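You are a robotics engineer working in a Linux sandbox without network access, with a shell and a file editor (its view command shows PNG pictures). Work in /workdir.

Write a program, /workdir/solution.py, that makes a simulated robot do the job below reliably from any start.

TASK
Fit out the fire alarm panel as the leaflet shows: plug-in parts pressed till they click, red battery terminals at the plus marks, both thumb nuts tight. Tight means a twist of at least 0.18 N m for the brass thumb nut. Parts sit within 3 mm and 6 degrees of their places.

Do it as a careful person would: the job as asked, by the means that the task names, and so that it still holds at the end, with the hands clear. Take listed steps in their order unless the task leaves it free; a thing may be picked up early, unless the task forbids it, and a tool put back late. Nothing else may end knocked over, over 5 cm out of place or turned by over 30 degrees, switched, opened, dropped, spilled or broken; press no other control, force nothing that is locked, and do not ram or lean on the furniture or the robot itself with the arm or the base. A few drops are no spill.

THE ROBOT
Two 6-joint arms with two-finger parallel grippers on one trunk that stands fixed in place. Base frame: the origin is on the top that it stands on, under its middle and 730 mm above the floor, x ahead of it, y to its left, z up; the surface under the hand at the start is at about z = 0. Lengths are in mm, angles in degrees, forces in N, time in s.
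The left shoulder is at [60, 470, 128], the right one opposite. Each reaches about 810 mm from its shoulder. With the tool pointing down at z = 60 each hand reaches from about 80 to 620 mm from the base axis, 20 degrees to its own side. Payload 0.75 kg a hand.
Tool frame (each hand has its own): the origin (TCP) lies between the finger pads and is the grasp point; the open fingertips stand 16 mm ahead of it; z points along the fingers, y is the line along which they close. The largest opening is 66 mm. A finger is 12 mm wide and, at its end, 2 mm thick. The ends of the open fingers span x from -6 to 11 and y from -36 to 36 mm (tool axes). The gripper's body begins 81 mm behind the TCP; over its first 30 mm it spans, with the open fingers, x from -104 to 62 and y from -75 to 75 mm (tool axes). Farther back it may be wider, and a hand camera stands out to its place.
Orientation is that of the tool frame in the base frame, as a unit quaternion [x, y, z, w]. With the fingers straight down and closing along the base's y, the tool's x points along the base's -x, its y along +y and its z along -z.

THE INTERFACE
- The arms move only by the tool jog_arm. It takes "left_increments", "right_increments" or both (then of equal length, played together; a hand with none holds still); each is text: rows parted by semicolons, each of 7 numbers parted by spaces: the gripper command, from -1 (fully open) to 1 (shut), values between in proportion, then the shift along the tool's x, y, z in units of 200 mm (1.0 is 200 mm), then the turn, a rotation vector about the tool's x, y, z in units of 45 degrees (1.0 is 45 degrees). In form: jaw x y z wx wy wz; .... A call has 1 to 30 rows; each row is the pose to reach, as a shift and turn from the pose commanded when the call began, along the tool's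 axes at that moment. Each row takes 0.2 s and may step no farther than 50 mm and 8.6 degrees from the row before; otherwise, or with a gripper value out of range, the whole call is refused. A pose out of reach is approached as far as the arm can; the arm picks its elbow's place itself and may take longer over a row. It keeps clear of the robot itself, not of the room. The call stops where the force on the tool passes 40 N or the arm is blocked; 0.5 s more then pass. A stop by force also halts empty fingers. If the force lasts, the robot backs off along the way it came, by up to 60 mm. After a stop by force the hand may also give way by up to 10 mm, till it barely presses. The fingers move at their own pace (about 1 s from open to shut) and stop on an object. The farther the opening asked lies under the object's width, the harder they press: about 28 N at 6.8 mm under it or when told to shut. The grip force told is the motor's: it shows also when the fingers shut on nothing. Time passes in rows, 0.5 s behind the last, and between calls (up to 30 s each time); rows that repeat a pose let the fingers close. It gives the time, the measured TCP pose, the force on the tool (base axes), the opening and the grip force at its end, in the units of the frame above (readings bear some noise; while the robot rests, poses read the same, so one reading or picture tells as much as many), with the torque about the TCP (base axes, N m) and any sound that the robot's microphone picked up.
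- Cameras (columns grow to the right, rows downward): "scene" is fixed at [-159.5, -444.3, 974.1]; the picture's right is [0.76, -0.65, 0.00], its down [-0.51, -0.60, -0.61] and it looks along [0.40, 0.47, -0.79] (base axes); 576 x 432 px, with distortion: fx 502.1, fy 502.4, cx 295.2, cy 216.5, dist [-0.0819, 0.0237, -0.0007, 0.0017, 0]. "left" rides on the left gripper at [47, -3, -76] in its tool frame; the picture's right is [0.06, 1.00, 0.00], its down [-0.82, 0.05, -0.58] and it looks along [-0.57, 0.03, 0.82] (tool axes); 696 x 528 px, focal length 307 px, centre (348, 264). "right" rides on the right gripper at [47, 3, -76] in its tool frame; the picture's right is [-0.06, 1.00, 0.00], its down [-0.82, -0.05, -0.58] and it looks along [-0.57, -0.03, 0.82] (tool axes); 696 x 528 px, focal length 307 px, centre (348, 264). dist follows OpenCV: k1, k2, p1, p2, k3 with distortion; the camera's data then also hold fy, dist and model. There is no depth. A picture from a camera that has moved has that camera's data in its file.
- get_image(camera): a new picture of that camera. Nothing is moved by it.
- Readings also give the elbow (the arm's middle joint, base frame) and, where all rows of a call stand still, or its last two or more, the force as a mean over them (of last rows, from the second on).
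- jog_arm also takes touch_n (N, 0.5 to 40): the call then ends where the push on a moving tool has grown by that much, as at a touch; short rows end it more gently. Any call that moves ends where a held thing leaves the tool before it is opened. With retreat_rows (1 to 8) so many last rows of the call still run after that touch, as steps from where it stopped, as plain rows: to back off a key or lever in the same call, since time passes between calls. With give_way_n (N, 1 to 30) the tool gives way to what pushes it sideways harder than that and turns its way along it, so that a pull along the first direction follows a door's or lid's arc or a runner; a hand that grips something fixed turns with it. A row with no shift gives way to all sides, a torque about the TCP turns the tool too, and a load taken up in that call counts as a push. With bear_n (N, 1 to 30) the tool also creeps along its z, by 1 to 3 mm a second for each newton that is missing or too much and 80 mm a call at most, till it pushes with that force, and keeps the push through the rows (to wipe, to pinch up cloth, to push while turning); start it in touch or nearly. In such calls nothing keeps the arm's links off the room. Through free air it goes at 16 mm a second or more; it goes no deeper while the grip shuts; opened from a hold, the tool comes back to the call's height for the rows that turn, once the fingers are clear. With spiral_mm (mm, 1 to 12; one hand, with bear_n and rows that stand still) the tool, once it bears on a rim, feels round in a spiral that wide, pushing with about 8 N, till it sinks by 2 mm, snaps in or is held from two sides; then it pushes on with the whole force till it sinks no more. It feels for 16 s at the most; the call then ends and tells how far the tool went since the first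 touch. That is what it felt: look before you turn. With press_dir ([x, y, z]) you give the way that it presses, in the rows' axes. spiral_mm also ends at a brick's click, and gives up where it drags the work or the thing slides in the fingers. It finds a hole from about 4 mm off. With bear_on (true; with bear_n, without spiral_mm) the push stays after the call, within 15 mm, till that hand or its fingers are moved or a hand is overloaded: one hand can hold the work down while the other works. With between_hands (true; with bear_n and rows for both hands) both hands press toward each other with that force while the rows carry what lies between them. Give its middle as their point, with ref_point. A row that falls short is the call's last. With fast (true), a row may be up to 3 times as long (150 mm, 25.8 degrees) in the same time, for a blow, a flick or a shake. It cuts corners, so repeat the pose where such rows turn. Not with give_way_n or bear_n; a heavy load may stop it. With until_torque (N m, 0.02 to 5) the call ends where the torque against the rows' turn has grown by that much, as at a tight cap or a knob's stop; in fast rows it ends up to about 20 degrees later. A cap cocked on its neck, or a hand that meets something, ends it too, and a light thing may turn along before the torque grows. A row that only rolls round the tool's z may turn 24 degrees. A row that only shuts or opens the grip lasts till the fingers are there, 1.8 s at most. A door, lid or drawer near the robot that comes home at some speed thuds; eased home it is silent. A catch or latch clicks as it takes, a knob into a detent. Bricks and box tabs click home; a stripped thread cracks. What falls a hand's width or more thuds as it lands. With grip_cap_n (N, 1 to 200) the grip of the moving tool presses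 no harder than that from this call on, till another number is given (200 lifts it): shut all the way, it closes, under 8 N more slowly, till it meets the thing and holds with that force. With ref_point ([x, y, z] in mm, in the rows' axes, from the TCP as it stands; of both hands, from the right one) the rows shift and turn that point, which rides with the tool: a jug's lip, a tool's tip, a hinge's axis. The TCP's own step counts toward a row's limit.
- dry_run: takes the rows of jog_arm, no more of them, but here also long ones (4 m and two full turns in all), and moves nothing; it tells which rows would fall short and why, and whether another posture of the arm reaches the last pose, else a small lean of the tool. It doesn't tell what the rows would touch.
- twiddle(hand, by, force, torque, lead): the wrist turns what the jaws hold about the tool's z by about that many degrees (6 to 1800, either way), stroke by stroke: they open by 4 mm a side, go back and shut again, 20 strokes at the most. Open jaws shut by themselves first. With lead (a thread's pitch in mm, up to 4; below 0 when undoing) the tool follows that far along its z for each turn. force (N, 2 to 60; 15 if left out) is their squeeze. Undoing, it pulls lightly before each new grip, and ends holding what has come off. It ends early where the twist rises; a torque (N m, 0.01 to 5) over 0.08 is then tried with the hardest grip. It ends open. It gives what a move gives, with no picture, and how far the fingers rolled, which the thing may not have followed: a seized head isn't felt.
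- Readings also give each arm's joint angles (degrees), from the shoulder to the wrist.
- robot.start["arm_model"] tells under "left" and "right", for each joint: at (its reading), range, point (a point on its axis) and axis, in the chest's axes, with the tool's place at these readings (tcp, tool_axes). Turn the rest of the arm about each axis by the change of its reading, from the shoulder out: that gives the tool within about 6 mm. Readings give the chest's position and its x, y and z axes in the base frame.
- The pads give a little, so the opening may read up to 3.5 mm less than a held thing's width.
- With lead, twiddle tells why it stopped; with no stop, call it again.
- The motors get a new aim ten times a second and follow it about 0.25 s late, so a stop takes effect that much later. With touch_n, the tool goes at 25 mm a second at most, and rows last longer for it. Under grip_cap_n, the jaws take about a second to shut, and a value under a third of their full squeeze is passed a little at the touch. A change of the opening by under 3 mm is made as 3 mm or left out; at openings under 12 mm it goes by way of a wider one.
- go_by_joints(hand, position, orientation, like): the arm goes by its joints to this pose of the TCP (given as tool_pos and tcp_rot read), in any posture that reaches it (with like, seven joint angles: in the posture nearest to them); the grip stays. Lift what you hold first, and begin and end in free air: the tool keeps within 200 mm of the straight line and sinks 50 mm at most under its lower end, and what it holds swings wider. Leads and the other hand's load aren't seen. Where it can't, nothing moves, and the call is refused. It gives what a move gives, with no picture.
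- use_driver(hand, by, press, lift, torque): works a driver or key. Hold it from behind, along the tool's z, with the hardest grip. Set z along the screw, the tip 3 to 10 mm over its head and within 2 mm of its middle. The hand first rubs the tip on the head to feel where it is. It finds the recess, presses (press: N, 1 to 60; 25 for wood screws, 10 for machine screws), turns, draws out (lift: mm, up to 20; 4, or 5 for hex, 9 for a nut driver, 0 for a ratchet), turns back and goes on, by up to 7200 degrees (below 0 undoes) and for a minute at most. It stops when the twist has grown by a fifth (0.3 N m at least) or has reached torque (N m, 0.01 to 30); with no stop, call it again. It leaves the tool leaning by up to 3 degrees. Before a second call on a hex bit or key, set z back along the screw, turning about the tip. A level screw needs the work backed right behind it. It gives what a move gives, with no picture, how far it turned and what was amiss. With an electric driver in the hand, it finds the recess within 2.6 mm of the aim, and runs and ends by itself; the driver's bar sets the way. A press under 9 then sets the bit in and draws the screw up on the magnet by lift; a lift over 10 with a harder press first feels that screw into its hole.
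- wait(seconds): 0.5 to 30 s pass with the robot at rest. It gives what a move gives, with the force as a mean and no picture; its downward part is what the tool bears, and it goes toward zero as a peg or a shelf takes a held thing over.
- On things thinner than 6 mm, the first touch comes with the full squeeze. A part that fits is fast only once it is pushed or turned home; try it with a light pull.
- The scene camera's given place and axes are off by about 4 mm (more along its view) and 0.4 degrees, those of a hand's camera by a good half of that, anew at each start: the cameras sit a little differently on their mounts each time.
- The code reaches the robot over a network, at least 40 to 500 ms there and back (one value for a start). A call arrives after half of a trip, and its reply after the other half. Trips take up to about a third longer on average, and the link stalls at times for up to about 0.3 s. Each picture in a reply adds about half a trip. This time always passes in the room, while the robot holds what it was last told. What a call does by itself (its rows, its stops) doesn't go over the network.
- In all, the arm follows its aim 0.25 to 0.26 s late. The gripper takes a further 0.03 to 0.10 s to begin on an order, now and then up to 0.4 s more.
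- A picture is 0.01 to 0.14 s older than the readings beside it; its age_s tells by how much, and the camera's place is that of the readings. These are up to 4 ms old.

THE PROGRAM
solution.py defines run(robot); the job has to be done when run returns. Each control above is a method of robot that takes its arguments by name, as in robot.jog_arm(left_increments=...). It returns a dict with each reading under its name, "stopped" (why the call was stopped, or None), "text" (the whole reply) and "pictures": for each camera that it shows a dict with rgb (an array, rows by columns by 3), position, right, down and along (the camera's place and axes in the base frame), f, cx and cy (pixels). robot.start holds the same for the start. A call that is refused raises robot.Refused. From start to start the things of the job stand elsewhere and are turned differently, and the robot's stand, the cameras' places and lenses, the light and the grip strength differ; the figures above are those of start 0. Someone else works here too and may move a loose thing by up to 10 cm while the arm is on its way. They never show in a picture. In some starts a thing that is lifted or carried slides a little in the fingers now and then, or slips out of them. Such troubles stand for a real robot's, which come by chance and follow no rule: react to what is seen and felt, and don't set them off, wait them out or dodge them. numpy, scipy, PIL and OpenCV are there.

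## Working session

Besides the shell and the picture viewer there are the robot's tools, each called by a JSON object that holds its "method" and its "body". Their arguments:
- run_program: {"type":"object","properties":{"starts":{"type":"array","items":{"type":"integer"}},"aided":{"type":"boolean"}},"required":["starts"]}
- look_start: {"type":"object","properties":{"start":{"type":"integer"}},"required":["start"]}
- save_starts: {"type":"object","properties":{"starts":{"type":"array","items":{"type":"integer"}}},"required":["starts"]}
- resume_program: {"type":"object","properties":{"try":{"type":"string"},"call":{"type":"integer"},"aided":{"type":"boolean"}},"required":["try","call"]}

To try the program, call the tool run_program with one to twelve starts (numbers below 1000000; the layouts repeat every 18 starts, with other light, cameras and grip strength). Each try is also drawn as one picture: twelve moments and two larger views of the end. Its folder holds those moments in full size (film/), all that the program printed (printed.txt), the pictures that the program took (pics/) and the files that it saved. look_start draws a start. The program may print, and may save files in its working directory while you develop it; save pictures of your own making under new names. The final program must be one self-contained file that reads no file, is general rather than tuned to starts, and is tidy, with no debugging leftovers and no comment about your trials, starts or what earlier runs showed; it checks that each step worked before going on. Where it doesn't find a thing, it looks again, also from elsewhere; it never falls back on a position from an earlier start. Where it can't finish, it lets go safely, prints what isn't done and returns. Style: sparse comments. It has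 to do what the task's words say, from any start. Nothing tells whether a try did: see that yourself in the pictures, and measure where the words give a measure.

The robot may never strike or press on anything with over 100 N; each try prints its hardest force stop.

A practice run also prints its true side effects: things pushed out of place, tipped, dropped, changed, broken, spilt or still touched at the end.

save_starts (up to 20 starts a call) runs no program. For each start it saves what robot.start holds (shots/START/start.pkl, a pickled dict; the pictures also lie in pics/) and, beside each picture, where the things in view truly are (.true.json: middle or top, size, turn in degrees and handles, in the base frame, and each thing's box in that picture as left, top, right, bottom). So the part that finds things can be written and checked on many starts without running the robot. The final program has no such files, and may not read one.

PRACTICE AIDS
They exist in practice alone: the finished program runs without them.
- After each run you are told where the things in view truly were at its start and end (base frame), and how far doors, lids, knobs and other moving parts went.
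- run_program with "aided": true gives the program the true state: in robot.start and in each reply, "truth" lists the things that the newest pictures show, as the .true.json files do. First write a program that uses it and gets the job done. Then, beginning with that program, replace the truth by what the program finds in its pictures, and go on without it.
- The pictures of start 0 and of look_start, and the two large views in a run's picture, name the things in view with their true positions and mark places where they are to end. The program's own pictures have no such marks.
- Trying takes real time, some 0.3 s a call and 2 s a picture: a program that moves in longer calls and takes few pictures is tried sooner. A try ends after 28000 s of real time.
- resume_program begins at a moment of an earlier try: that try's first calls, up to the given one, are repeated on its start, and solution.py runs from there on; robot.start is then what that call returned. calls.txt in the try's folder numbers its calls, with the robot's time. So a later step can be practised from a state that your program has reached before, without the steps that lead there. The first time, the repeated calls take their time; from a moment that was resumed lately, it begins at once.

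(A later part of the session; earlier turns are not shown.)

```bash
cd /workdir && cat src/10_things.py src/40_world.py && grep -n "tinged" src/*.py
```

```text
# ---------------------------------------------------------------- the panel and the hand
# The work frame is the panel's: origin on the table under its middle, x toward the plus marks, z up.

TABLE = np.array([130.0, 130.0, 130.0])
BLACK, CLEAR, BRASS, BOARD, PAPER = (30, 30, 30), (108, 115, 122), (140, 110, 33), (45, 90, 55), (175, 170, 160)
FLOOR_TOP, BOARD_TOP, BLOCK_TOP, RIM_TOP, STUD_TOP = 4.1, 9.8, 15.3, 21.8, 74.0
SOCKET_DEPTH, FOOT, FUSE_TOP, BATTERY_TOP, BAR_THICKNESS = 5.5, 6.25, 36.3, 52.0, 9.7
ZONES = {'blue': (12, (50, 82, 149)), 'green': (52, (52, 121, 66)),
         'yellow': (92, (187, 147, 42)), 'red': (132, (159, 50, 47))}
FUSES = {'brown': (74, (106, 68, 49)), 'orange': (102, (187, 92, 40)), 'purple': (130, (92, 58, 134))}
RELAYS, BAYS, STUDS = (28, -13), (-80, -125), (-50, -155)


def panel_solids():
    solids = [prism(rectangle(0, 0, 194, 324), 0, FLOOR_TOP, (150, 145, 130)),
              prism(rectangle(0, 60, 179.6, 187.8), FLOOR_TOP, BOARD_TOP, BOARD),
              prism(rectangle(-58, 102, 32.8, 78.6), BOARD_TOP, BLOCK_TOP, (52, 48, 50))]
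    solids += frame(0, 0, 193.8, 323.8, 3.1, 0, RIM_TOP, (175, 170, 155))
    solids += ring(12, -20, 14.5, 21.7, BOARD_TOP, BLOCK_TOP, (180, 180, 175))
    for y, colour in ZONES.values():
        solids += frame(55, y, 43.7, 15.7, 2.4, BOARD_TOP, BLOCK_TOP, colour)
        solids += frame(-2, y, 12.7, 18.7, 2.3, BOARD_TOP, BLOCK_TOP, BLACK)
    for y, colour in FUSES.values():
        solids += frame(-58, y, 20.6, 10.6, 2.4, BLOCK_TOP, BLOCK_TOP + SOCKET_DEPTH, colour)
    for y in RELAYS:
        solids += frame(-58, y, 25.7, 18.7, 2.3, BOARD_TOP, BLOCK_TOP, BLACK)
    for y in BAYS:
        solids += frame(0, y, 98.6, 25.7, 2.8, FLOOR_TOP, BLOCK_TOP, BLACK)
        solids += [prism(rectangle(x, y, 17.7, 17.7), FLOOR_TOP, FLOOR_TOP + 0.1, colour)
                   for x, colour in ((68, (150, 40, 35)), (-68, (40, 40, 40)))]
    return solids


class Kind:
    """A sort of loose part. Its own frame: origin in the middle of its underside, x along it, z up."""

    def __init__(self, name, extent, solids, count=1, light=(0.55, 1.25), sheen=75, tolerance=5, foot=0.0):
        self.name, self.extent, self.count, self.light, self.sheen = name, np.array(extent, float), count, light, sheen
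        self.solids, self.foot, self.round = solids, foot, extent[0] == extent[1]
        self.centre, self.tolerance = np.array([0, 0, extent[2] / 2]), tolerance

    def alike(self, T):
        """The poses that look the same as this one."""
        return [T @ turn('z', a) for a in range(0, 360, 30 if self.round else 360 if self is BATTERY else 180)]

    def resting(self, up):
        """Its pose on the table at the origin when its own direction `up` points upward."""
        R = {(0, 0, 1): np.eye(4), (0, 0, -1): turn('x', 180), (0, 1, 0): turn('x', 90), (0, -1, 0): turn('x', -90),
             (1, 0, 0): turn('y', -90), (-1, 0, 0): turn('y', 90)}[up]
        return shift(z=abs(self.extent @ up) / 2) @ R @ shift(*-self.centre)


def plug_in(name, a, b, h, colour, count=1, dots=(), **look):
    """Edges are rounded off, so a part looks a little smaller than it is."""
    if a == b:
        body, foot = circle(0, 0, a - 0.4, 20), circle(0, 0, 13.8, 20)
    else:
        body, foot = rectangle(0, 0, a - 0.3, b - 0.5), rectangle(0, 0, a - 3.4, b - 3.1)
    solids = [prism(body, FOOT, h - 0.3, colour), prism(foot, 0.1, FOOT, (40, 40, 40))]
    solids += [prism(circle(x, 0, 6.4, 12), h - 0.3, h - 0.1, shade) for x, shade in dots]
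    return Kind(name, (a, b, h), solids, count, foot=FOOT, **look)


PLUG = plug_in('terminal plug', 21, 15, 21, (72, 143, 87), 4, [(x, (135, 135, 138)) for x in (-5, 5)])
FUSE = {name: plug_in(name + ' fuse', 23, 12, 21, colour) for name, (_, colour) in FUSES.items()}
BUZZER = plug_in('buzzer', 22, 22, 26, (42, 42, 42), 1, [(0, (170, 138, 58))], light=(0.4, 1.7), sheen=5)
RELAY = plug_in('relay', 28, 21, 36, (177, 175, 169), 2, light=(0.8, 1.45), sheen=5, tolerance=9)
MODULE = {name: plug_in(name + ' zone module', 46, 18, 40, colour) for name, (_, colour) in ZONES.items()}
COVER = Kind('fuse cover', (84, 38, 31), [prism(rectangle(0, 0, 83.5, 37.5), 0, 30.5, CLEAR)])
BATTERY = Kind('battery', (97, 24, BATTERY_TOP),
               [prism(rectangle(0, 0, 96.4, 23.6), 0, BATTERY_TOP, (82, 82, 86))]
               + [prism(rectangle(x, 0, 16.3, 18), BATTERY_TOP, BATTERY_TOP + 0.2, colour)
                  for x, colour in ((37, (160, 52, 49)), (-37, (45, 45, 45)))], 2, (0.7, 1.35), 5)
BAR = Kind('clamp bar', (123, 18, BAR_THICKNESS),
           [prism(rectangle(0, 0, 122.4, 17.8), 0, 9.5, (156, 54, 51))]
           + [prism(circle(x, 0, 7.2, 12), -0.05, 9.55, (75, 30, 28)) for x in (-52.5, 52.5)])
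NUT = Kind('thumb nut', (26, 26, 18),
           [prism(circle(0, 0, 26.2, 20), 4.5, 17.7, BRASS), prism(circle(0, 0, 14, 16), 0.05, 4.5, BRASS),
            prism(circle(0, 0, 6.6, 12), 0, 17.75, (40, 30, 15))],
           2, (0.5, 2.2), tolerance=8)
KINDS = [PLUG, *FUSE.values(), *MODULE.values(), NUT, BAR, RELAY, BATTERY, BUZZER, COVER]

UPRIGHT = (0, 0, 1)

# The job in the leaflet's order: a kind and its place.
SEATS = ([(PLUG, shift(-2, y, BOARD_TOP) @ turn('z', 90)) for y, _ in ZONES.values()]
         + [(FUSE[name], shift(-58, y, BLOCK_TOP)) for name, (y, _) in FUSES.items()]
         + [(BUZZER, shift(12, -20, BOARD_TOP))]
         + [(RELAY, shift(-58, y, BOARD_TOP)) for y in RELAYS[::-1]]
         + [(MODULE[name], shift(55, y, BOARD_TOP)) for name, (y, _) in ZONES.items()]
         + [(COVER, shift(-58, 102, BOARD_TOP) @ turn('z', 90))]
         + [(BATTERY, shift(0, y, FLOOR_TOP)) for y in BAYS]
         + [(BAR, shift(0, np.mean(STUDS), FLOOR_TOP + BATTERY_TOP) @ turn('z', 90))]
         + [(NUT, shift(0, y, FLOOR_TOP + BATTERY_TOP + BAR_THICKNESS)) for y in STUDS])


class Thing:
    def __init__(self, kind, T, quality=1.0, distance=1e3):
        self.kind, self.pose, self.quality, self.distance = kind, T, quality, distance
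        self.fitted, self.askew, self.misses = False, False, 0

    @property
    def centre(self):
        return carry(self.pose, self.kind.centre)

    @property
    def up(self):
        axis = int(np.abs(self.pose[2, :3]).argmax())
        return tuple(int(np.sign(self.pose[2, axis])) * (i == axis) for i in range(3))

    def lay(self, T):
        """Takes the pose on the table that is nearest to this one."""
        self.pose, self.askew = T, False
        rest = self.kind.resting(self.up)
        self.pose = shift(*self.centre[:2]) @ turn('z', heading((T @ inv(rest))[:3, 0])) @ rest
        return self

    def solids(self):
        return [solid.moved(self.pose) for solid in self.kind.solids]

    def box(self):
        half = self.kind.extent / 2
        return self.pose @ shift(*self.kind.centre), half, half[0] * self.kind.round


# A finger's cross-sections along the tool's z: z, x from, x to, inner face, outer face.
FINGER = [(16, -2.8, 7.4, 0.2, 1.9), (-14, -13.7, 12.6, 3.3, 16.9), (-33, -27, 24, 5, 24), (-52, -26, 24, 7, 25)]
TIP = np.array([2.3, 0.0, 16.0])


def finger_solids(gap, pieces=3):
    solids = []
    for side in (-1, 1):
        rings = [np.array([[x, side * (gap / 2 + y), z] for x, y in ((x0, y0), (x1, y0), (x1, y1), (x0, y1))], float)
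                 for z, x0, x1, y0, y1 in FINGER]
        solids += [Solid(rings[i], rings[i + 1], BLACK) for i in range(pieces)]
    return solids


# ---------------------------------------------------------------- what stands where

WORK_AREA = np.array([[-470, -456], [340, 560]])
LEAFLET_WIDTH, LEAFLET_HEIGHT, LEAFLET_LEAN = 420, 297, 30


def block(x0, x1, y0, y1, top):
    return shift((x0 + x1) / 2, (y0 + y1) / 2), np.array([(x1 - x0) / 2, (y1 - y0) / 2, top]), 0


def post(place, radius, top):
    return shift(*place[:2]), np.array([radius, radius, top]), radius


def solid_of(box, colour=BLACK):
    T, half, rounding = box
    outline = circle(0, 0, 2 * half[0], 10) if rounding else rectangle(0, 0, *2 * half[:2])
    return prism(outline, -half[2] * (T[2, 3] > 0), half[2], colour).moved(T)


def corners_of(box, scale=1.0):
    return carry(box[0], CUBE * box[1] * scale)


class Space:
    """Obstacles: boxes, each a pose, three half lengths and the radius of its edges along z."""

    def __init__(self, boxes):
        poses, self.halves, self.radii = map(np.array, zip(*boxes))
        self.axes, self.places = poses[:, :3, :3], poses[:, None, :3, 3]

    def distances(self, points, chosen=slice(None)):
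        over = np.abs((points - self.places[chosen]) @ self.axes[chosen]) - self.halves[chosen, None]
        radii = self.radii[chosen, None]
        flat = np.hypot(np.maximum(over[..., 0] + radii, 0), np.maximum(over[..., 1] + radii, 0)) - radii
        return np.hypot(np.maximum(flat, 0), np.maximum(over[..., 2], 0))

    def clearance(self, points):
        """Each point's distance from the nearest obstacle, at least where that is under 60 mm."""
        middle = points.mean(0, keepdims=True)
        near = self.distances(middle)[:, 0] < np.linalg.norm(points - middle, axis=1).max() + 60
        return self.distances(points, near).min(0, initial=200)


def find_leaflet(views):
    """The pose of the leaflet's foot, from its pale outline in several views."""
    t, lean = np.linspace(0.04, 0.96, 14), np.radians(LEAFLET_LEAN)
    slope, across = np.array([np.sin(lean), 0, np.cos(lean)]), np.array([0, 1.0, 0])
    sides = [np.outer(t, slope) * LEAFLET_HEIGHT + side * across * LEAFLET_WIDTH / 2 for side in (-1, 1)]
    outline = np.vstack([np.outer(t - 0.5, across) * LEAFLET_WIDTH, *sides])
    inward = np.repeat([slope, across, -across], len(t), 0)
    pictures = [cv2.GaussianBlur(view.image @ np.float32([2.3, 0.3, -1.6]), (0, 0), 1.5) for view in views]
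    for view, picture in zip(views, pictures):
        picture[~view.free | view.covered([solid_of(block(-100, 100, -165, 165, RIM_TOP))], 2)] = np.nan
    best = np.array([148.0, 0.0, 0.0])
    for spans, steps, width in (((48, 120, 12), (6, 8, 3), 6), ((8, 10, 3), (2, 2, 0.75), 3)):
        tries = best + lattice(*(np.arange(-a, a + 0.1, b) for a, b in zip(spans, steps)))
        tries = tries[tries[:, 0] - 165 * np.abs(np.radians(tries[:, 2])) > 92]
        poses = np.array([shift(x, y) @ turn('z', yaw) for x, y, yaw in tries])
        inner, outer = ((outline + side * width * inward) @ poses[:, :3, :3].transpose(0, 2, 1) + poses[:, None, :3, 3]
                        for side in (1, -1))
        scores = 0
        for view, picture in zip(views, pictures):
            step = view.sample(view.project(inner), picture) - view.sample(view.project(outer), picture)
            scores += np.nansum(np.clip(step[..., 0], -30, 30) * view.shows(inner), 1)
        best = tries[scores.argmax()]
    log('leaflet', best, scores.max())  # DBG
    return shift(*best[:2]) @ turn('z', best[2])


class World:
    def __init__(self, arms, leaflet):
        self.arms, self.things = arms, []
        self.panel = panel_solids()
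        face = leaflet @ turn('y', LEAFLET_LEAN) @ shift(30, 0, LEAFLET_HEIGHT / 2)
        self.leaflet = face, np.array([31, LEAFLET_WIDTH / 2 + 2, LEAFLET_HEIGHT / 2]), 0
        behind = leaflet @ shift(160), np.array([90, LEAFLET_WIDTH / 2, 110]), 0
        self.stands = [post(arms[0].base[:3, 3], radius, top) for radius, top in ((52, 50), (40, 900))]
        for arm in arms:
            self.stands += [post(carry(arm.base, arm.shoulder), radius, top) for radius, top in ((104, 22), (72, 200))]
        (_, y0), (x1, y1) = WORK_AREA
        beyond = [block(x1, 900, -900, 900, 900), block(-900, x1, y1 + 30, 900, 130),
                  block(-170, x1, -900, y0, 88), block(125, x1, -900, y0 - 10, 300)]
        tray = [block(-100, 100, -165, 165, BLOCK_TOP), block(-74, -42, 63, 141, BLOCK_TOP + SOCKET_DEPTH)]
        tray += [block(x - 2, x + 2, -165, 165, RIM_TOP) for x in (-98.5, 98.5)]
        tray += [block(-100, 100, y - 2, y + 2, RIM_TOP) for y in (-163.5, 163.5)]
        around = [self.leaflet, behind, *self.stands, *beyond, *(post((0, y), 3, STUD_TOP) for y in STUDS)]
        spans = [(solid.corners.min(0), solid.corners.max(0)) for solid in self.panel]
        self.fixed, self.detailed = around + tray, around + [block(a[0], b[0], a[1], b[1], b[2]) for a, b in spans]
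        lugs = [block(-13, 13, y - 12, y + 12, 2) for y in (-174, 174)]
        self.backdrop = [solid_of(box, PAPER) for box in (self.leaflet, behind, *lugs)]
        self.backdrop += map(solid_of, self.stands)

    def loose(self, kind=None):
        return [thing for thing in self.things if not thing.fitted and kind in (None, thing.kind)]

    def missing(self):
        return [kind for kind in KINDS if sum(thing.kind is kind for thing in self.things) < kind.count]

    def solids(self, but=None):
        return self.panel + self.backdrop + [s for thing in self.things if thing is not but for s in thing.solids()]

    def space(self, arm, but=None):
        other = self.arms[1 - self.arms.index(arm)]
        idle = other.rest_pose() @ shift(-25, 0, -100), np.array([95, 80, 120]), 0
        fixed = self.detailed if but and but.askew else self.fixed
        return Space([*fixed, idle, *(thing.box() for thing in self.things if thing is not but)])

    def ground(self, view):
        """The pixels that should show the bare table."""
        pixels = np.stack(np.meshgrid(np.arange(0, view.width, 4), np.arange(0, view.height, 4)), -1)
        places = view.at_height(pixels + 1.5, 10)[..., :2]
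        inside = ((places > WORK_AREA[0]) & (places < WORK_AREA[1])).all(-1).astype(np.uint8)
        inside = cv2.resize(inside, (view.width, view.height), interpolation=cv2.INTER_NEAREST) > 0
        return inside & view.free & ~view.covered(self.solids(), 3)

    def take_in(self, view, but=None):
        """Follows the known loose parts in a view, and adds those that are new."""
        for thing in sorted(self.loose(), key=lambda thing: size(thing.centre - view.eye)):
            distance, solids = size(thing.centre - view.eye), self.solids(thing)
            if thing is but or thing.askew or distance > 380 or view.shows(corners_of(thing.box(), 0.8)).mean() < 0.6:
                continue
            guesses = flips(BATTERY, thing.pose) if thing.kind is BATTERY and thing.up != UPRIGHT else [thing.pose]
            seen = locate(view, thing.kind, guesses, 9, solids)
            if seen:
                thing.misses = 0
                better = seen.quality / distance > 0.8 * thing.quality / thing.distance
                if better or size(seen.centre - thing.centre) > 8:
                    thing.lay(seen.pose)
                    thing.quality, thing.distance = seen.quality, distance
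            elif view.sees(corners_of(thing.box()), solids).all():
                log('   missed', thing.kind.name, thing.centre, np.array(DBG['last'][:4]))  # DBG
                thing.misses += 1
                if thing.misses > 1:
                    self.things.remove(thing)
        ground, solids = self.ground(view), self.solids()
        if not ground.any():
            return
        found = [search(view, kind, place, solids) for kind in KINDS for place in blobs(view, kind, ground)]
        for thing in sorted(filter(None, found), key=lambda thing: -thing.quality):
            self.add(thing.lay(thing.pose))

    def add(self, thing):
        """Takes a find as real unless something better known stands in its place."""
        def overlaps(a, b):
            return Space([b]).clearance(np.r_[corners_of(a, 0.5), [a[0][:3, 3]]]).min() == 0

        box = thing.box()
        rivals = [other for other in self.things if overlaps(box, other.box()) or overlaps(other.box(), box)]
        beaten = any(other.fitted or other.askew or other.quality >= 0.85 * thing.quality for other in rivals)
        if thing.quality > 0.4 and not beaten and not any(overlaps(box, b) for b in (self.leaflet, *self.stands)):
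            log('   new', thing.kind.name, thing.centre, thing.up, '%.2f' % thing.quality, [o.kind.name for o in rivals])  # DBG
            self.things = [other for other in self.things if other not in rivals] + [thing]


src/20_edges.py:48:    def tinged(self):
src/25_detect.py:56:            rgb = view.sample(self.pixels, view.tinged)
src/25_detect.py:139:    rgb, mask = (view.tinged if kind is COVER else view.even)[::2, ::2][ground], np.zeros(ground.shape, np.uint8)
src/28_askew.py:44:            side, top = (surface(view.tinged if kind is COVER else view.soft, kind, solid, up, 0.7) for up in (0, 1))
```

```bash
cd /workdir && cat src/27_held.py src/28_askew.py && grep -n "def confirm" -A32 src/*.py && grep -n "def flips" -A12 src/*.py && cat dev/main_cover.py
```

```text
def any_edge(points, steps, sides):
    return np.ones(len(points), bool), np.zeros(len(points), bool)


def by_outline(view, kind, expected, pivot, axis, angles, slides, spread, scenery=None):
    """Turns and slides a part in the pivot's frame till it lies on edges; returns its pose and how sure that is.

    Close to the hand a part is in its shadow, so edges of either sign count.
    """
    points, normals, _, _ = Model(kind.solids).marks(view, expected, 4, scenery)
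    if len(points) < 20:
        return expected, 0.0
    soft = cv2.GaussianBlur(np.sqrt(view.image + 10), (0, 0), 1.1)
    slopes = np.concatenate([cv2.Sobel(soft, -1, 1, 0), cv2.Sobel(soft, -1, 0, 1)], 2)
    local, slides, found = carry(inv(pivot) @ expected, points), lattice(*slides), []
    weights = 1 / ((normals @ normals.T) ** 4).sum(1)
    for angle in angles:
        places = carry(pivot, carry(turn(axis, angle), local) + slides[:, None])
        cell = np.clip(np.round(view.project(places)).astype(int), 0, [view.width - 1, view.height - 1])
        slope = slopes[cell[..., 1], cell[..., 0]]
        across = np.linalg.norm(slope[..., :3] * normals[:, :1] + slope[..., 3:] * normals[:, 1:], axis=2)
        along = np.linalg.norm(slope[..., :3] * normals[:, 1:] - slope[..., 3:] * normals[:, :1], axis=2)
        scores = np.clip((across - along) / 1.2, 0, 1) @ weights / weights.sum()
        scores -= 0.08 * np.minimum(np.hypot(np.linalg.norm(slides / [3, 3, 5], axis=1), angle / 6), 1.5)
        found.append((scores.max(), angle, slides[scores.argmax()]))
    score, angle, slide = max(found, key=lambda item: item[0])
    start = shift(*slide) @ turn(axis, angle) @ inv(pivot) @ expected
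    axes = np.kron(np.eye(2), pivot[:3, :3])
    fit = Fit(Model([solid.moved(start) for solid in kind.solids]), view, pivot,
              axes @ np.diag(np.square(spread)) @ axes.T, (3, 2, 2), 3, scenery, any_edge)
    DBG['held'] = (score, angle, slide, fit.share)  # DBG
    return fit.pose @ start, fit.share * score


def in_fingers(view, kind, expected):
    """How a part sits in the hand, and how sure that is."""
    found, slides = [], (np.arange(-8, 8.1, 0.5), (-0.6, 0, 0.6), np.arange(-9, 9.1, 0.75))
    pads = view.tool @ shift(*(TIP - [0, 0, 6]))
    for sunk in (0, 13):
        found.append(by_outline(view, kind, shift(z=-sunk) @ view.tool @ expected, pads, 'y',
                                np.arange(-21, 22, 3), slides, (1.5, 0.4, 1.5, 0.5, 1.5, 0.5)))
        if found[0][1] > 0.45:
            break
    T, sure = max(found, key=lambda item: item[1])
    return inv(view.tool) @ T, sure


def sits_alike(before, view, kind, held):
    """Whether the markings of a held part lie just where they did in an earlier picture."""
    inside = before.covered(Thing(kind, before.tool @ held).solids()) & before.free
    inside = cv2.erode(inside.astype(np.uint8), np.ones((9, 9), np.uint8)) > 0
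    greys = [np.log(image.mean(2) + 10) for image in (before.image, view.image)]
    marks = [(cv2.GaussianBlur(grey, (0, 0), 1.2) - cv2.GaussianBlur(grey, (0, 0), 2))[inside] for grey in greys]
    return inside.sum() > 100 and np.corrcoef(marks)[0, 1] > 0.65


def confirm(view, kind, expected, solids, slack=11):
    """A part close under the hand, if it stands about as expected, or None."""
    centre, run = carry(expected, kind.centre), np.arange(-slack, slack + 0.1, 0.65)
    scenery = view.scenery(solids, *view.box(corners_of(Thing(kind, expected).box()), 60))
    angles = [0] if kind.round and abs(expected[2, 2]) > 0.9 else np.arange(-4, 5) * min(3, 150 / kind.extent[0])
    T, sure = max((by_outline(view, kind, shift(z=z) @ expected, shift(*centre), 'z', angles, (run, run, [0]),
                              (1.5, 1.5, 1, 0.4, 0.4, 2), scenery) for z in ((0, 3.2) if kind is COVER else (0,))),
                  key=lambda found: found[1])
    right = Patch(view, kind, carry(T, kind.centre), 1, solids, shade=0.5).judge(T)[1]
    DBG['conf'] = (sure, 1, right, T)  # DBG
    if sure * (right + 0.3) > 0.16 if kind is COVER else min(sure, right) > 0.52 or sure > 0.64 and right > 0.28:
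        return Thing(kind, T, sure * max(right, 0.55), size(centre - view.eye))
    return None


def flips(kind, T):
    """The poses that give a box the same outline."""
    return [T] + [T @ shift(*kind.centre) @ turn(axis, 180) @ shift(*-kind.centre) for axis in 'zxy']


def by_red_mark(view, T):
    """Of the poses that give a battery this outline, the one whose red terminal mark lies on red."""
    red = view.soft[..., 0] - view.soft[..., 1:].max(2) > 0.2 * view.soft[..., 0] + 5
    red = cv2.dilate(red.astype(np.float32), np.ones((9, 9), np.uint8))
    mark = BATTERY.solids[1].high

    def score(P):
        points = carry(P, mark.mean(0) + 0.6 * (mark - mark.mean(0)))
        shown = view.shows(points) & (unit(view.eye - points) @ P[:3, 2] > 0.1)
        return (view.sample(view.project(points), red)[:, 0] - 0.3) @ shown

    return max(flips(BATTERY, T), key=score)


def recognise(view, thing, solids):
    """The part close under the hand, as expected or turned end for end, or None."""
    kind, about, lead = thing.kind, shift(*thing.centre), 1.1
    if kind is BATTERY:
        rivals, lead = flips(kind, thing.pose)[1:], 1.45
    elif thing.up[2] == 0:
        rivals = [about @ turn('z', 180) @ inv(about) @ thing.pose]
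    else:
        rivals = flips(kind, thing.pose)[2:3] if kind.foot or kind is NUT else []
    seen, *others = (confirm(view, kind, T, solids) for T in (thing.pose, *rivals))
    seen = next((other for other in others if other and (not seen or other.quality > lead * seen.quality)), seen)
    if seen and kind is BATTERY:
        seen.pose = by_red_mark(view, min(flips(kind, seen.pose)[:2], key=lambda T: size(offset(T, thing.pose)[3:])))
    return seen


# ---------------------------------------------------------------- parts that have fallen and lie askew

def face_points(solid, count):
    """Points spread over a solid, with the normal at each and the area that it stands for."""
    span, middle, k = np.ptp(solid.corners, axis=0), solid.corners.mean(0), np.arange(count) + 0.5
    z, a = 1 - 2 * k / count, k * np.pi * (3 - np.sqrt(5))
    rays = np.c_[np.sqrt(1 - z * z) * np.cos(a), np.sqrt(1 - z * z) * np.sin(a), z] * span
    heights = solid.levels - solid.normals @ middle
    slants = rays @ solid.normals.T / heights
    face, reach = slants.argmax(1), 1 / slants.max(1)
    areas = reach ** 3 * span.prod() * 4 * np.pi / count / heights[face]
    return middle + rays * reach[:, None], solid.normals[face], areas


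def edge_points(solid, spacing):
    """Points along a solid's edges, with the piece of edge that each stands for and the normals on both sides of it."""
    along, sides = solid.edges[:, 1] - solid.edges[:, 0], np.arange(len(solid.low))
    faces = np.r_[sides, sides, sides], np.r_[sides * 0 - 2, sides * 0 - 1, np.roll(sides, 1)]
    counts = np.ceil(np.linalg.norm(along, axis=1) / spacing).astype(int)
    edge, share = np.array([(i, k + 0.5) for i, count in enumerate(counts) for k in range(count)]).T
    edge = edge.astype(int)
    pieces = (along / counts[:, None])[edge]
    return solid.edges[edge, 0] + pieces * share[:, None], pieces, *(solid.normals[face[edge]] for face in faces)


class Evidence:
    """What in a picture speaks for a part of some kind, beyond the things that are known to stand there."""

    def __init__(self, view, kind, solids):
        table = prism(rectangle(0, 0, 2e3, 2e3), -1, 0, tuple(TABLE))
        self.view, self.kind, self.scenery = view, kind, view.scenery(solids + [table])
        pixels = np.stack(np.meshgrid(np.arange(0, view.width, 3), np.arange(0, view.height, 3)), -1)
        solid, _, depth = (a.reshape(pixels.shape[:2]).repeat(3, 0).repeat(3, 1)[:view.height, :view.width]
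                           for a in self.scenery.cast(view, np.eye(4), pixels.reshape(-1, 2) + 1))
        self.depth = depth * np.pad(view.free[1:-1, 1:-1], 1)
        palette, codes = np.unique([s.colour for s in self.scenery.solids], axis=0, return_inverse=True)
        known = np.full(depth.shape, 0.35)
        for code, colour in enumerate(map(tuple, palette)):
            near = cv2.dilate((codes[solid] == code).astype(np.uint8), np.ones((3, 3), np.uint8)) > 0
            light = (0.2, 0.6) if colour == BOARD else (0.3, 1.05)
            known[near] = np.maximum(known[near], colour == PAPER or likeness(view.soft[near], colour, light, 50, 4))
        self.parts, self.neck = [], kind.solids[0].low[0, 2]
        for solid in kind.solids[:1 + bool(self.neck)]:
            side, top = (surface(view.tinged if kind is COVER else view.soft, kind, solid, up, 0.7) for up in (0, 1))
            gains = (np.array([side, np.maximum(side, top), top]) - known).astype(np.float32)
            faces = face_points(solid, 100 if self.parts else 250)
            self.parts.append((gains, faces, edge_points(solid, size(kind.extent) / 10)))
        soft = cv2.GaussianBlur(np.sqrt(view.image + 10), (0, 0), 1.3)
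        slopes = ((cv2.Sobel(soft, -1, 1, 0) + 1j * cv2.Sobel(soft, -1, 0, 1)) ** 2).sum(2)
        self.edges = -slopes / (abs(slopes) + 1)

    def cells(self, points):
        """The place of each point in the picture, its row and column, and whether it shows there."""
        view, pixels = self.view, self.view.project(points)
        column, row = np.moveaxis(np.clip(np.round(pixels), 0, [view.width - 1, view.height - 1]).astype(int), -1, 0)
        return pixels @ [1, 1j], row, column, (points - view.eye) @ view.camera[:3, 2] < self.depth[row, column] + 3

    def near(self, points):
        """How much of the kind's colour shows round these points."""
        _, row, column, shown = self.cells(points)
        gains = np.maximum(self.parts[0][0][1], -0.15) * (self.depth > 0)
        return np.maximum(cv2.GaussianBlur(gains, (0, 0), 0.4 * np.median(self.kind.extent))[row, column], 0) * shown

    def score(self, axes, centres):
        """For many poses of the part's middle: how well colours and outline fit, in units of area."""
        if len(axes) > 150:
            return np.concatenate([self.score(axes[i:i + 150], centres[i:i + 150]) for i in range(0, len(axes), 150)])
        eyes, total = np.einsum('nij,ni->nj', axes, self.view.eye - centres)[:, None] + self.kind.centre, 0

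        def cells(points):
            return self.cells((points - self.kind.centre) @ axes.transpose(0, 2, 1) + centres[:, None])

        def seen(points, lower):
            place, row, column, shown = cells(points)
            rays = unit(eyes - points)
            if self.neck:
                reach = (self.neck + (0.1 if lower else -2) - points[:, 2:]) / (rays[..., 2:] + 1e-9)
                shown &= self.kind.solids[1 - lower].depth(points + rays * np.maximum(reach, 0)) < 0
            return place, row, column, shown, rays

        for lower, (gains, (points, normals, areas), (marks, pieces, one, other)) in enumerate(self.parts):
            _, row, column, shown, rays = seen(points, lower)
            lit = np.digitize(axes[:, 2] @ normals.T, (0.3, 0.9))
            total += (np.maximum((rays * normals).sum(2), 0) * shown * gains[lit, row, column]) @ areas
            place, row, column, shown, rays = seen(marks, lower)
            along, lengths = cells(marks + pieces)[0] - place, np.linalg.norm(np.cross(rays, pieces), axis=2)
            shown &= (rays * one).sum(2) * (rays * other).sum(2) < 0
            fits = (self.edges[row, column] * along.conj() ** 2).real / (abs(along) ** 2 + 1e-9) - 0.3
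            total += 0.15 * size(self.kind.extent) * (fits * shown * lengths).sum(1)
        return total


def climb(evidence, seed):
    """Poses of a part's middle near the seed, each improved by random steps; the best first."""
    kind, dice = evidence[0].kind, np.random.default_rng(0)
    rests = np.array([(turn('z', yaw) @ kind.resting(up))[:3, :3]
                      for up, span in rests_of(kind) for yaw in range(0, span, 10)])
    axes = np.r_[rests[dice.integers(len(rests), size=1200)], Rotation.random(600, random_state=0).as_matrix()]
    centres, scores = np.tile(seed, (len(axes), 1)), np.full(len(axes), -np.inf)
    for scale, count in zip([1, 1, 0.8, 0.7, *np.geomspace(0.7, 0.1, 10)], [1800, 200, 80, 50] + [24] * 10):
        best, tries = np.argsort(-scores)[:count], 900 // count + 1
        axes, centres, scores = axes[best], centres[best], scores[best]
        steps = dice.normal(size=(count * tries, 6)) * dice.uniform(0.2, 1, (count * tries, 1)) * scale
        new_axes = Rotation.from_rotvec(steps[:, 3:] * 16, degrees=True).as_matrix() @ axes.repeat(tries, 0)
        new_centres = centres.repeat(tries, 0) + steps[:, :3] * 0.14 * size(kind.extent)
        new = sum(view.score(new_axes, new_centres) for view in evidence)
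        best = new.reshape(count, tries).argmax(1) + np.arange(count) * tries
        better = new[best] > scores
        axes[better], centres[better], scores[better] = (a[best[better]] for a in (new_axes, new_centres, new))
    return [pose(axes[i], centres[i]) for i in np.argsort(-scores)]


def settle_on_edges(evidence, T):
    """Refines the pose of a part's middle in all pictures at once; also returns the share of its edges found."""
    kind, spread = evidence[0].kind, np.array([2, 2, 2, 5, 5, 5.0])
    model = Model([solid.moved(shift(*-kind.centre)) for solid in kind.solids])
    for reaches in ((7, 5), (4, 3), (3, 2), (2, 2)):
        fits = [Fit(model, item.view, T, spread, reaches, 3, item.scenery, any_edge) for item in evidence]
        information = sum(fit.information for fit in fits) + np.diag(spread ** -2)
        T = nudge(T, np.linalg.solve(information, sum(fit.information @ offset(fit.pose, T) for fit in fits)))
    return T, sum(fit.share * fit.count for fit in fits) / max(sum(fit.count for fit in fits), 1)


def find_askew(views, kind, place, solids):
    """The part near that place, however it lies, or None."""
    if len(views) < 2:
        return None
    evidence, run, found = [Evidence(view, kind, solids) for view in views], np.arange(-150, 151, 4.0), []
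    grid = np.stack(np.meshgrid(run + place[0], run + place[1], np.arange(8, 75, 4.0)), -1).reshape(-1, 3)
    hints = np.sort([item.near(grid) for item in evidence], 0)[-2:].prod(0)
    ways_up = np.eye(4), shift(z=evidence[0].neck) @ turn('x', 180)
    for _ in range(3):
        seed = grid[hints.argmax()]
        hints[np.linalg.norm(grid - seed, axis=1) < 0.3 * size(kind.extent)] = 0
        for T, flip in itertools.product(climb(evidence, seed)[:2], ways_up):
            T, share = settle_on_edges(evidence, T @ flip)
            score = sum(item.score(T[None, :3, :3], T[None, :3, 3])[0] for item in evidence)
            found.append((share * score / (kind.extent @ np.roll(kind.extent, 1)), share, T))
    score, share, T = max(found, key=lambda item: item[0])
    if kind.round:
        T = T @ turn('z', heading(T[2]) - 90 * (abs(T[2, 2]) < 0.7))
    thing = Thing(kind, T @ shift(*-kind.centre), share)
    thing.askew = True
    DBG['askew'] = (score, share, 0, thing.pose, thing.pose, [None] * 3)  # DBG
    log('   askew', kind.name, '%.2f %.2f' % (score, share), thing.centre, thing.pose[2, :3])  # DBG
    return thing if score > 0.2 else None


src/27_held.py:57:def confirm(view, kind, expected, solids, slack=11):
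src/27_held.py-58-    """A part close under the hand, if it stands about as expected, or None."""
src/27_held.py-59-    centre, run = carry(expected, kind.centre), np.arange(-slack, slack + 0.1, 0.65)
src/27_held.py-60-    scenery = view.scenery(solids, *view.box(corners_of(Thing(kind, expected).box()), 60))
src/27_held.py-61-    angles = [0] if kind.round and abs(expected[2, 2]) > 0.9 else np.arange(-4, 5) * min(3, 150 / kind.extent[0])
src/27_held.py-62-    T, sure = max((by_outline(view, kind, shift(z=z) @ expected, shift(*centre), 'z', angles, (run, run, [0]),
src/27_held.py-63-                              (1.5, 1.5, 1, 0.4, 0.4, 2), scenery) for z in ((0, 3.2) if kind is COVER else (0,))),
src/27_held.py-64-                  key=lambda found: found[1])
src/27_held.py-65-    right = Patch(view, kind, carry(T, kind.centre), 1, solids, shade=0.5).judge(T)[1]
src/27_held.py-66-    DBG['conf'] = (sure, 1, right, T)  # DBG
src/27_held.py-67-    if sure * (right + 0.3) > 0.16 if kind is COVER else min(sure, right) > 0.52 or sure > 0.64 and right > 0.28:
src/27_held.py-68-        return Thing(kind, T, sure * max(right, 0.55), size(centre - view.eye))
src/27_held.py-69-    return None
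src/27_held.py-70-
src/27_held.py-71-
src/27_held.py-72-def flips(kind, T):
src/27_held.py-73-    """The poses that give a box the same outline."""
src/27_held.py-74-    return [T] + [T @ shift(*kind.centre) @ turn(axis, 180) @ shift(*-kind.centre) for axis in 'zxy']
src/27_held.py-75-
src/27_held.py-76-
src/27_held.py-77-def by_red_mark(view, T):
src/27_held.py-78-    """Of the poses that give a battery this outline, the one whose red terminal mark lies on red."""
src/27_held.py-79-    red = view.soft[..., 0] - view.soft[..., 1:].max(2) > 0.2 * view.soft[..., 0] + 5
src/27_held.py-80-    red = cv2.dilate(red.astype(np.float32), np.ones((9, 9), np.uint8))
src/27_held.py-81-    mark = BATTERY.solids[1].high
src/27_held.py-82-
src/27_held.py-83-    def score(P):
src/27_held.py-84-        points = carry(P, mark.mean(0) + 0.6 * (mark - mark.mean(0)))
src/27_held.py-85-        shown = view.shows(points) & (unit(view.eye - points) @ P[:3, 2] > 0.1)
src/27_held.py-86-        return (view.sample(view.project(points), red)[:, 0] - 0.3) @ shown
src/27_held.py-87-
src/27_held.py-88-    return max(flips(BATTERY, T), key=score)
src/27_held.py-89-
src/27_held.py:72:def flips(kind, T):
src/27_held.py-73-    """The poses that give a box the same outline."""
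src/27_held.py-74-    return [T] + [T @ shift(*kind.centre) @ turn(axis, 180) @ shift(*-kind.centre) for axis in 'zxy']
src/27_held.py-75-
src/27_held.py-76-
src/27_held.py-77-def by_red_mark(view, T):
src/27_held.py-78-    """Of the poses that give a battery this outline, the one whose red terminal mark lies on red."""
src/27_held.py-79-    red = view.soft[..., 0] - view.soft[..., 1:].max(2) > 0.2 * view.soft[..., 0] + 5
src/27_held.py-80-    red = cv2.dilate(red.astype(np.float32), np.ones((9, 9), np.uint8))
src/27_held.py-81-    mark = BATTERY.solids[1].high
src/27_held.py-82-
src/27_held.py-83-    def score(P):
src/27_held.py-84-        points = carry(P, mark.mean(0) + 0.6 * (mark - mark.mean(0)))


def rig(robot):
    dice = np.random.default_rng(int(abs(robot.start['left_tool_pos'][0] * 1000 + robot.start['right_tool_pos'][1] * 10)))
    bring, fit, state = Job.bring, Job.fit, dict(cover=4, far=True)
    def tossing(job, thing, plan, height):
        arm = plan.arm
        if thing.kind is not COVER or not plan.final or not state['cover']: return bring(job, thing, plan, height)
        state['cover'] -= 1; thing.pose = arm.tool() @ job.held
        path = Sweep(arm, job.world.space(arm, thing), arm.gap, Thing(thing.kind, job.held).box(), 5).way(shift(z=height) @ plan.goal @ inv(job.held))
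        over = np.array([(np.abs(arm.tool(q)[:2, 3]) < [115, 180]).all() for q in path])
        pool = np.flatnonzero(over if (state['cover'] < 2 or dice.random() < 0.3) else ~over)
        pool = pool[(pool > 1) & (pool < len(path) - 2)]
        i = int(dice.choice(pool)) if len(pool) else len(path) // 2
        steps = arm.traced(path[:i + 3]); poses = [arm.ordered] + [arm.command(q, s) for q, s, _ in steps]
        arm.follow(path[:max(i - 2, 1)]); arm.opening = 66
        try: arm.follow(path[max(i - 2, 1):i + 2])
        except Trouble: pass
        arm.set_jaws(0)
        log('TOSSED', thing.kind.name, arm.tool()[:3, 3])
        raise Trouble('tossed')
    def fitting(job, kind, seat):
        if kind is BUZZER and state['far']:
            state['far'] = False
            thing = job.world.loose(BUZZER)[0]; planner = Planner(job.world, thing, seat)
            far = [(0, np.array([x, y, 5.0])) for x, y in zip(dice.uniform(-445, -390, 30), dice.uniform(-330, 330, 30))]
            planner.spots = lambda: [f for f in far if Space(job.world.fixed).clearance(f[1][None])[0] > 25]
            planner.onward = lambda T: 0
            plan = planner.move(list(level_grips(kind, thing.up)), thing.up)
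            if plan:
                try:
                    job.take(thing, plan); job.put_down(thing, plan); log('FLUNG', plan.goal[:3, 3])
                    job.travel(plan.arm, plan.arm.rest_pose(), 66); job.forget(thing, np.array([-150.0, 100, 0]))
                except Trouble as t:
                    log('TROUBLE fling', t); job.recover(thing, plan, thing.pose)
        return fit(job, kind, seat)
    Job.bring, Job.fit, Job.tighten = tossing, fitting, lambda job: None


whole = run
def run(robot):
    DBG['file']=open('log.txt','w'); DBG['limit']=2200
    try:
        import traceback
        rig(robot)
        SEATS_ALL=SEATS[:]; keep=[s for s in SEATS if s[0] in (BUZZER, RELAY, COVER) or s[0] in FUSE.values()]
        Job.open_seats=lambda job: [(k, T) for k, T in keep if all(size(t.pose[:3, 3] - T[:3, 3]) > 1 for t in (job.world.things if job.world else ()) if t.fitted)]
        whole(robot)
    except BaseException: log(traceback.format_exc()); print(traceback.format_exc()[-300:])
    finally:
        print('time %.0f'%DBG['time'])
        DBG.pop('file').close(); DBG['file']=None; DBG.pop('last',None); DBG.pop('askew',None); pickle.dump(DBG,open('dbg.pkl','wb'))
```

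```bash
cd /workdir && sed -n 1,140p src/30_arm.py
```

```text
# ---------------------------------------------------------------- the arms

UPPER_ARM, ELBOW_CRANK, FOREARM, HAND, REACH = 305.85, 11.23, 300.0, 199.7, 603.0
JOINT_LOW = np.array([-120, -95, 19, -100, 12, -171.0])
JOINT_HIGH = np.array([150, 67, 153, 100, 123, 171.0])
STIFFNESS = np.array([2.0, 5.2, 4.2, 1.0, 2.2, 0.5])  # N m per degree
HEAVY = np.array([False, True, True, False, False, False])
STILL = np.zeros(6)
FULL_GRIP, LIGHT_GRIP, BACK_OFF, LIFT = 200, 12, 42, 22


def gravity_load(q):
    """Roughly how hard gravity turns each joint."""
    forearm = turn('y', q[1] + q[2])
    wrist = forearm @ turn('z', q[3])
    moment = np.cross((wrist @ turn('y', q[4]))[:3, 2], [0, 0, -1])
    elbow = forearm[0, 2] + 0.15 * moment[1]
    shoulder = elbow + 1.3 * np.sin(np.radians(q[1] + ELBOW_CRANK))
    return np.array([0, shoulder, elbow, moment @ forearm[:3, 2], moment @ wrist[:3, 1], 0])


def slopes(function, q):
    """The twist of a pose for a degree at each joint."""
    T = function(q)
    return np.array([offset(function(q + step), T) for step in np.eye(6) * 0.01]).T * 100


class Arm:
    """One arm. Joint vectors are as read; `errors` (offsets, flex, camera mount) turn them into true poses.

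    The joints stick: `slack` tells for each, from -1 to 1, to which side of its play it was last driven.
    """

    def __init__(self, robot, side):
        self.robot, self.side, self.sign = robot, side, -1 if side == 'left' else 1
        model = robot.start['arm_model'][side]
        self.shoulder = np.round(robot.start['chest position']) + model['point'][1]
        self.errors, self.base = np.zeros(16), np.eye(4)
        self.slack, self.opening, self.clicked, self.pops = np.zeros(6), 66.0, False, []
        self.read(robot.start)
        self.anchor()
        picture = robot.start['pictures'][side]
        axes = Rotation.from_matrix(np.array([picture['right'], picture['down'], picture['along']]).T).as_matrix()
        camera = pose(axes, picture['position'])
        self.stated_mount = inv(self.forward(self.q)) @ camera
        self.tint = View(picture, camera, self.stated_mount, self.gap).table_tint()

    def read(self, reply):
        side, weights = self.side, 1 / np.r_[[0.15] * 3, [0.035] * 3]
        DBG['time'] = reply['time_s']; DBG['calls'] += 1; DBG['grip'] = reply[side + '_gripper_force']  # DBG
        stated = pose(Rotation.from_quat(reply[side + '_tcp_rot']).as_matrix(), reply[side + '_tool_pos'])
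        angles = np.delete(reply[side + '_joint angles'], 2)
        J, miss = slopes(self.forward, angles) * weights[:, None], offset(stated, self.forward(angles)) * weights
        self.q = angles + np.linalg.solve(J.T @ J + np.eye(6) / 0.03 ** 2, J.T @ miss)
        self.gap, self.force = reply[side + '_finger_gap'], self.base[:3, :3] @ reply[side + '_contact_force']
        self.twist = float(reply[side + '_ft_torque'] @ -stated[:3, 2])
        self.text, self.stopped = reply['text'], reply['stopped']
        self.clicked |= 'snap' in self.text
        if 'heard' in self.text or 'short' in self.text: log('   TEXT', [l for l in self.text.split('\n') if 'heard' in l or 'short' in l])  # DBG
        return reply

    def elbow(self, q):
        return shift(*self.shoulder) @ turn('z', self.sign * q[0]) @ turn('y', q[1] + ELBOW_CRANK) @ shift(z=UPPER_ARM)

    def forward(self, q):
        wrist = self.elbow(q) @ turn('y', q[2] - ELBOW_CRANK) @ shift(z=FOREARM) @ turn('z', self.sign * q[3])
        return wrist @ turn('y', q[4]) @ turn('z', self.sign * q[5]) @ shift(z=HAND)

    def inverse(self, T):
        w = T[:3, 3] - HAND * T[:3, 2] - self.shoulder
        reach = np.clip(size(w), 10, UPPER_ARM + FOREARM - 1e-6)
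        bend = np.degrees(np.arccos((reach ** 2 - UPPER_ARM ** 2 - FOREARM ** 2) / (2 * UPPER_ARM * FOREARM)))
        lift = np.degrees(np.arctan2(size(w[:2]), w[2])
                          - np.arccos((reach ** 2 + UPPER_ARM ** 2 - FOREARM ** 2) / (2 * reach * UPPER_ARM)))
        M = (turn('z', heading(w)) @ turn('y', lift + bend)).T[:3, :3] @ T[:3, :3]
        return np.array([self.sign * heading(w), lift - ELBOW_CRANK, bend + ELBOW_CRANK, self.sign * heading(M[:, 2]),
                         np.degrees(np.arccos(np.clip(M[2, 2], -1, 1))), self.sign * heading([-M[2, 0], M[2, 1]])])

    @staticmethod
    def bend(q, errors):
        return errors[:6] + np.r_[0, errors[6:10], 0] * gravity_load(q)

    def tool(self, q=None):
        q = self.q if q is None else q
        return self.base @ self.forward(q + self.bend(q, self.errors))

    def mount(self):
        return nudge(self.stated_mount, self.errors[10:])

    def aim(self, T):
        q = self.inverse(inv(self.base) @ T)
        return q - self.bend(q - self.errors[:6], self.errors)

    def reachable(self, T):
        """The pose, leaning just so far that the wrist is within reach."""
        ray = T[:3, 3] - carry(self.base, self.shoulder)
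        allowed = np.arccos(np.clip((size(ray) ** 2 + HAND ** 2 - REACH ** 2) / (2 * size(ray) * HAND), -1, 1))
        excess = np.degrees(np.arccos(np.clip(unit(ray) @ T[:3, 2], -1, 1)) - allowed)
        return nudge(T, np.r_[0, 0, 0, excess * unit(np.cross(T[:3, 2], ray))]) if excess > 0 else T

    def margin(self, T):
        """Degrees left to the nearest joint limit at this pose."""
        q = self.aim(T)
        return float(min((q - JOINT_LOW).min(), (JOINT_HIGH - q).min()))

    def rest_pose(self):
        return self.base @ pointing((260, -self.sign * 440, 210))

    def viewing(self, target, distance, yaw, lean, row=200):
        """The tool pose that shows the target in the middle of that row of the picture."""
        T = pointing((0, 0, 0), yaw, lean)
        camera = T @ self.mount()
        return shift(*(target - carry(camera, distance * unit(np.array([0, (row - 264) / 307, 1]))))) @ T

    def look(self):
        reply = self.robot.get_image(camera=self.side)
        picture = reply['pictures'][self.side]
        DBG['calls'] += 1; DBG['keys'] = list(reply)  # DBG
        view = View(picture, self.tool() @ self.mount(), self.mount(), self.gap)
        view.arm, view.q = self, self.q
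        view.balance(self.tint)
        view.index = len(DBG['pics']); DBG['pics'].append(dict(pic={k: v for k, v in picture.items() if k != 'rgb'}, side=self.side, q=self.q, gap=self.gap, camera=view.camera, mount=view.mount, base=self.base, tint=self.tint, truth=reply.get('truth'), time=DBG['time'], call=DBG['calls']))  # DBG
        return view

    def command(self, q, slack):
        """The pose to ask for so that the joints, which sag and stick, come to rest at q."""
        load = gravity_load(q)[1]
        sag = np.array([0, 0.65 * load - 0.5, 0, 0, 0, 0])
        friction = np.array([0.14, 0.4 + 0.13 * abs(load), 0.4, 0.17, 0.2, 0.2])
        return self.forward(q - sag + friction * slack)

    def give(self, q, force):
        """How far the joints yield when the fingertips push with that force."""
        return np.degrees(slopes(lambda q: self.tool(q) @ shift(*TIP), q)[:3].T / 1000) @ force / STIFFNESS

    def fine(self, q, point=shift(*TIP)):
        """Joint steps that take a point a millimetre along x and y, sparing the heavy joints, and straight down."""
        J, side = slopes(lambda q: self.tool(q) @ point, q), np.zeros((6, 3))
        side[[0, 4, 5]] = np.linalg.inv(J[np.ix_([0, 1, 5], [0, 4, 5])])
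        down = -J[2] / STIFFNESS * HEAVY
```

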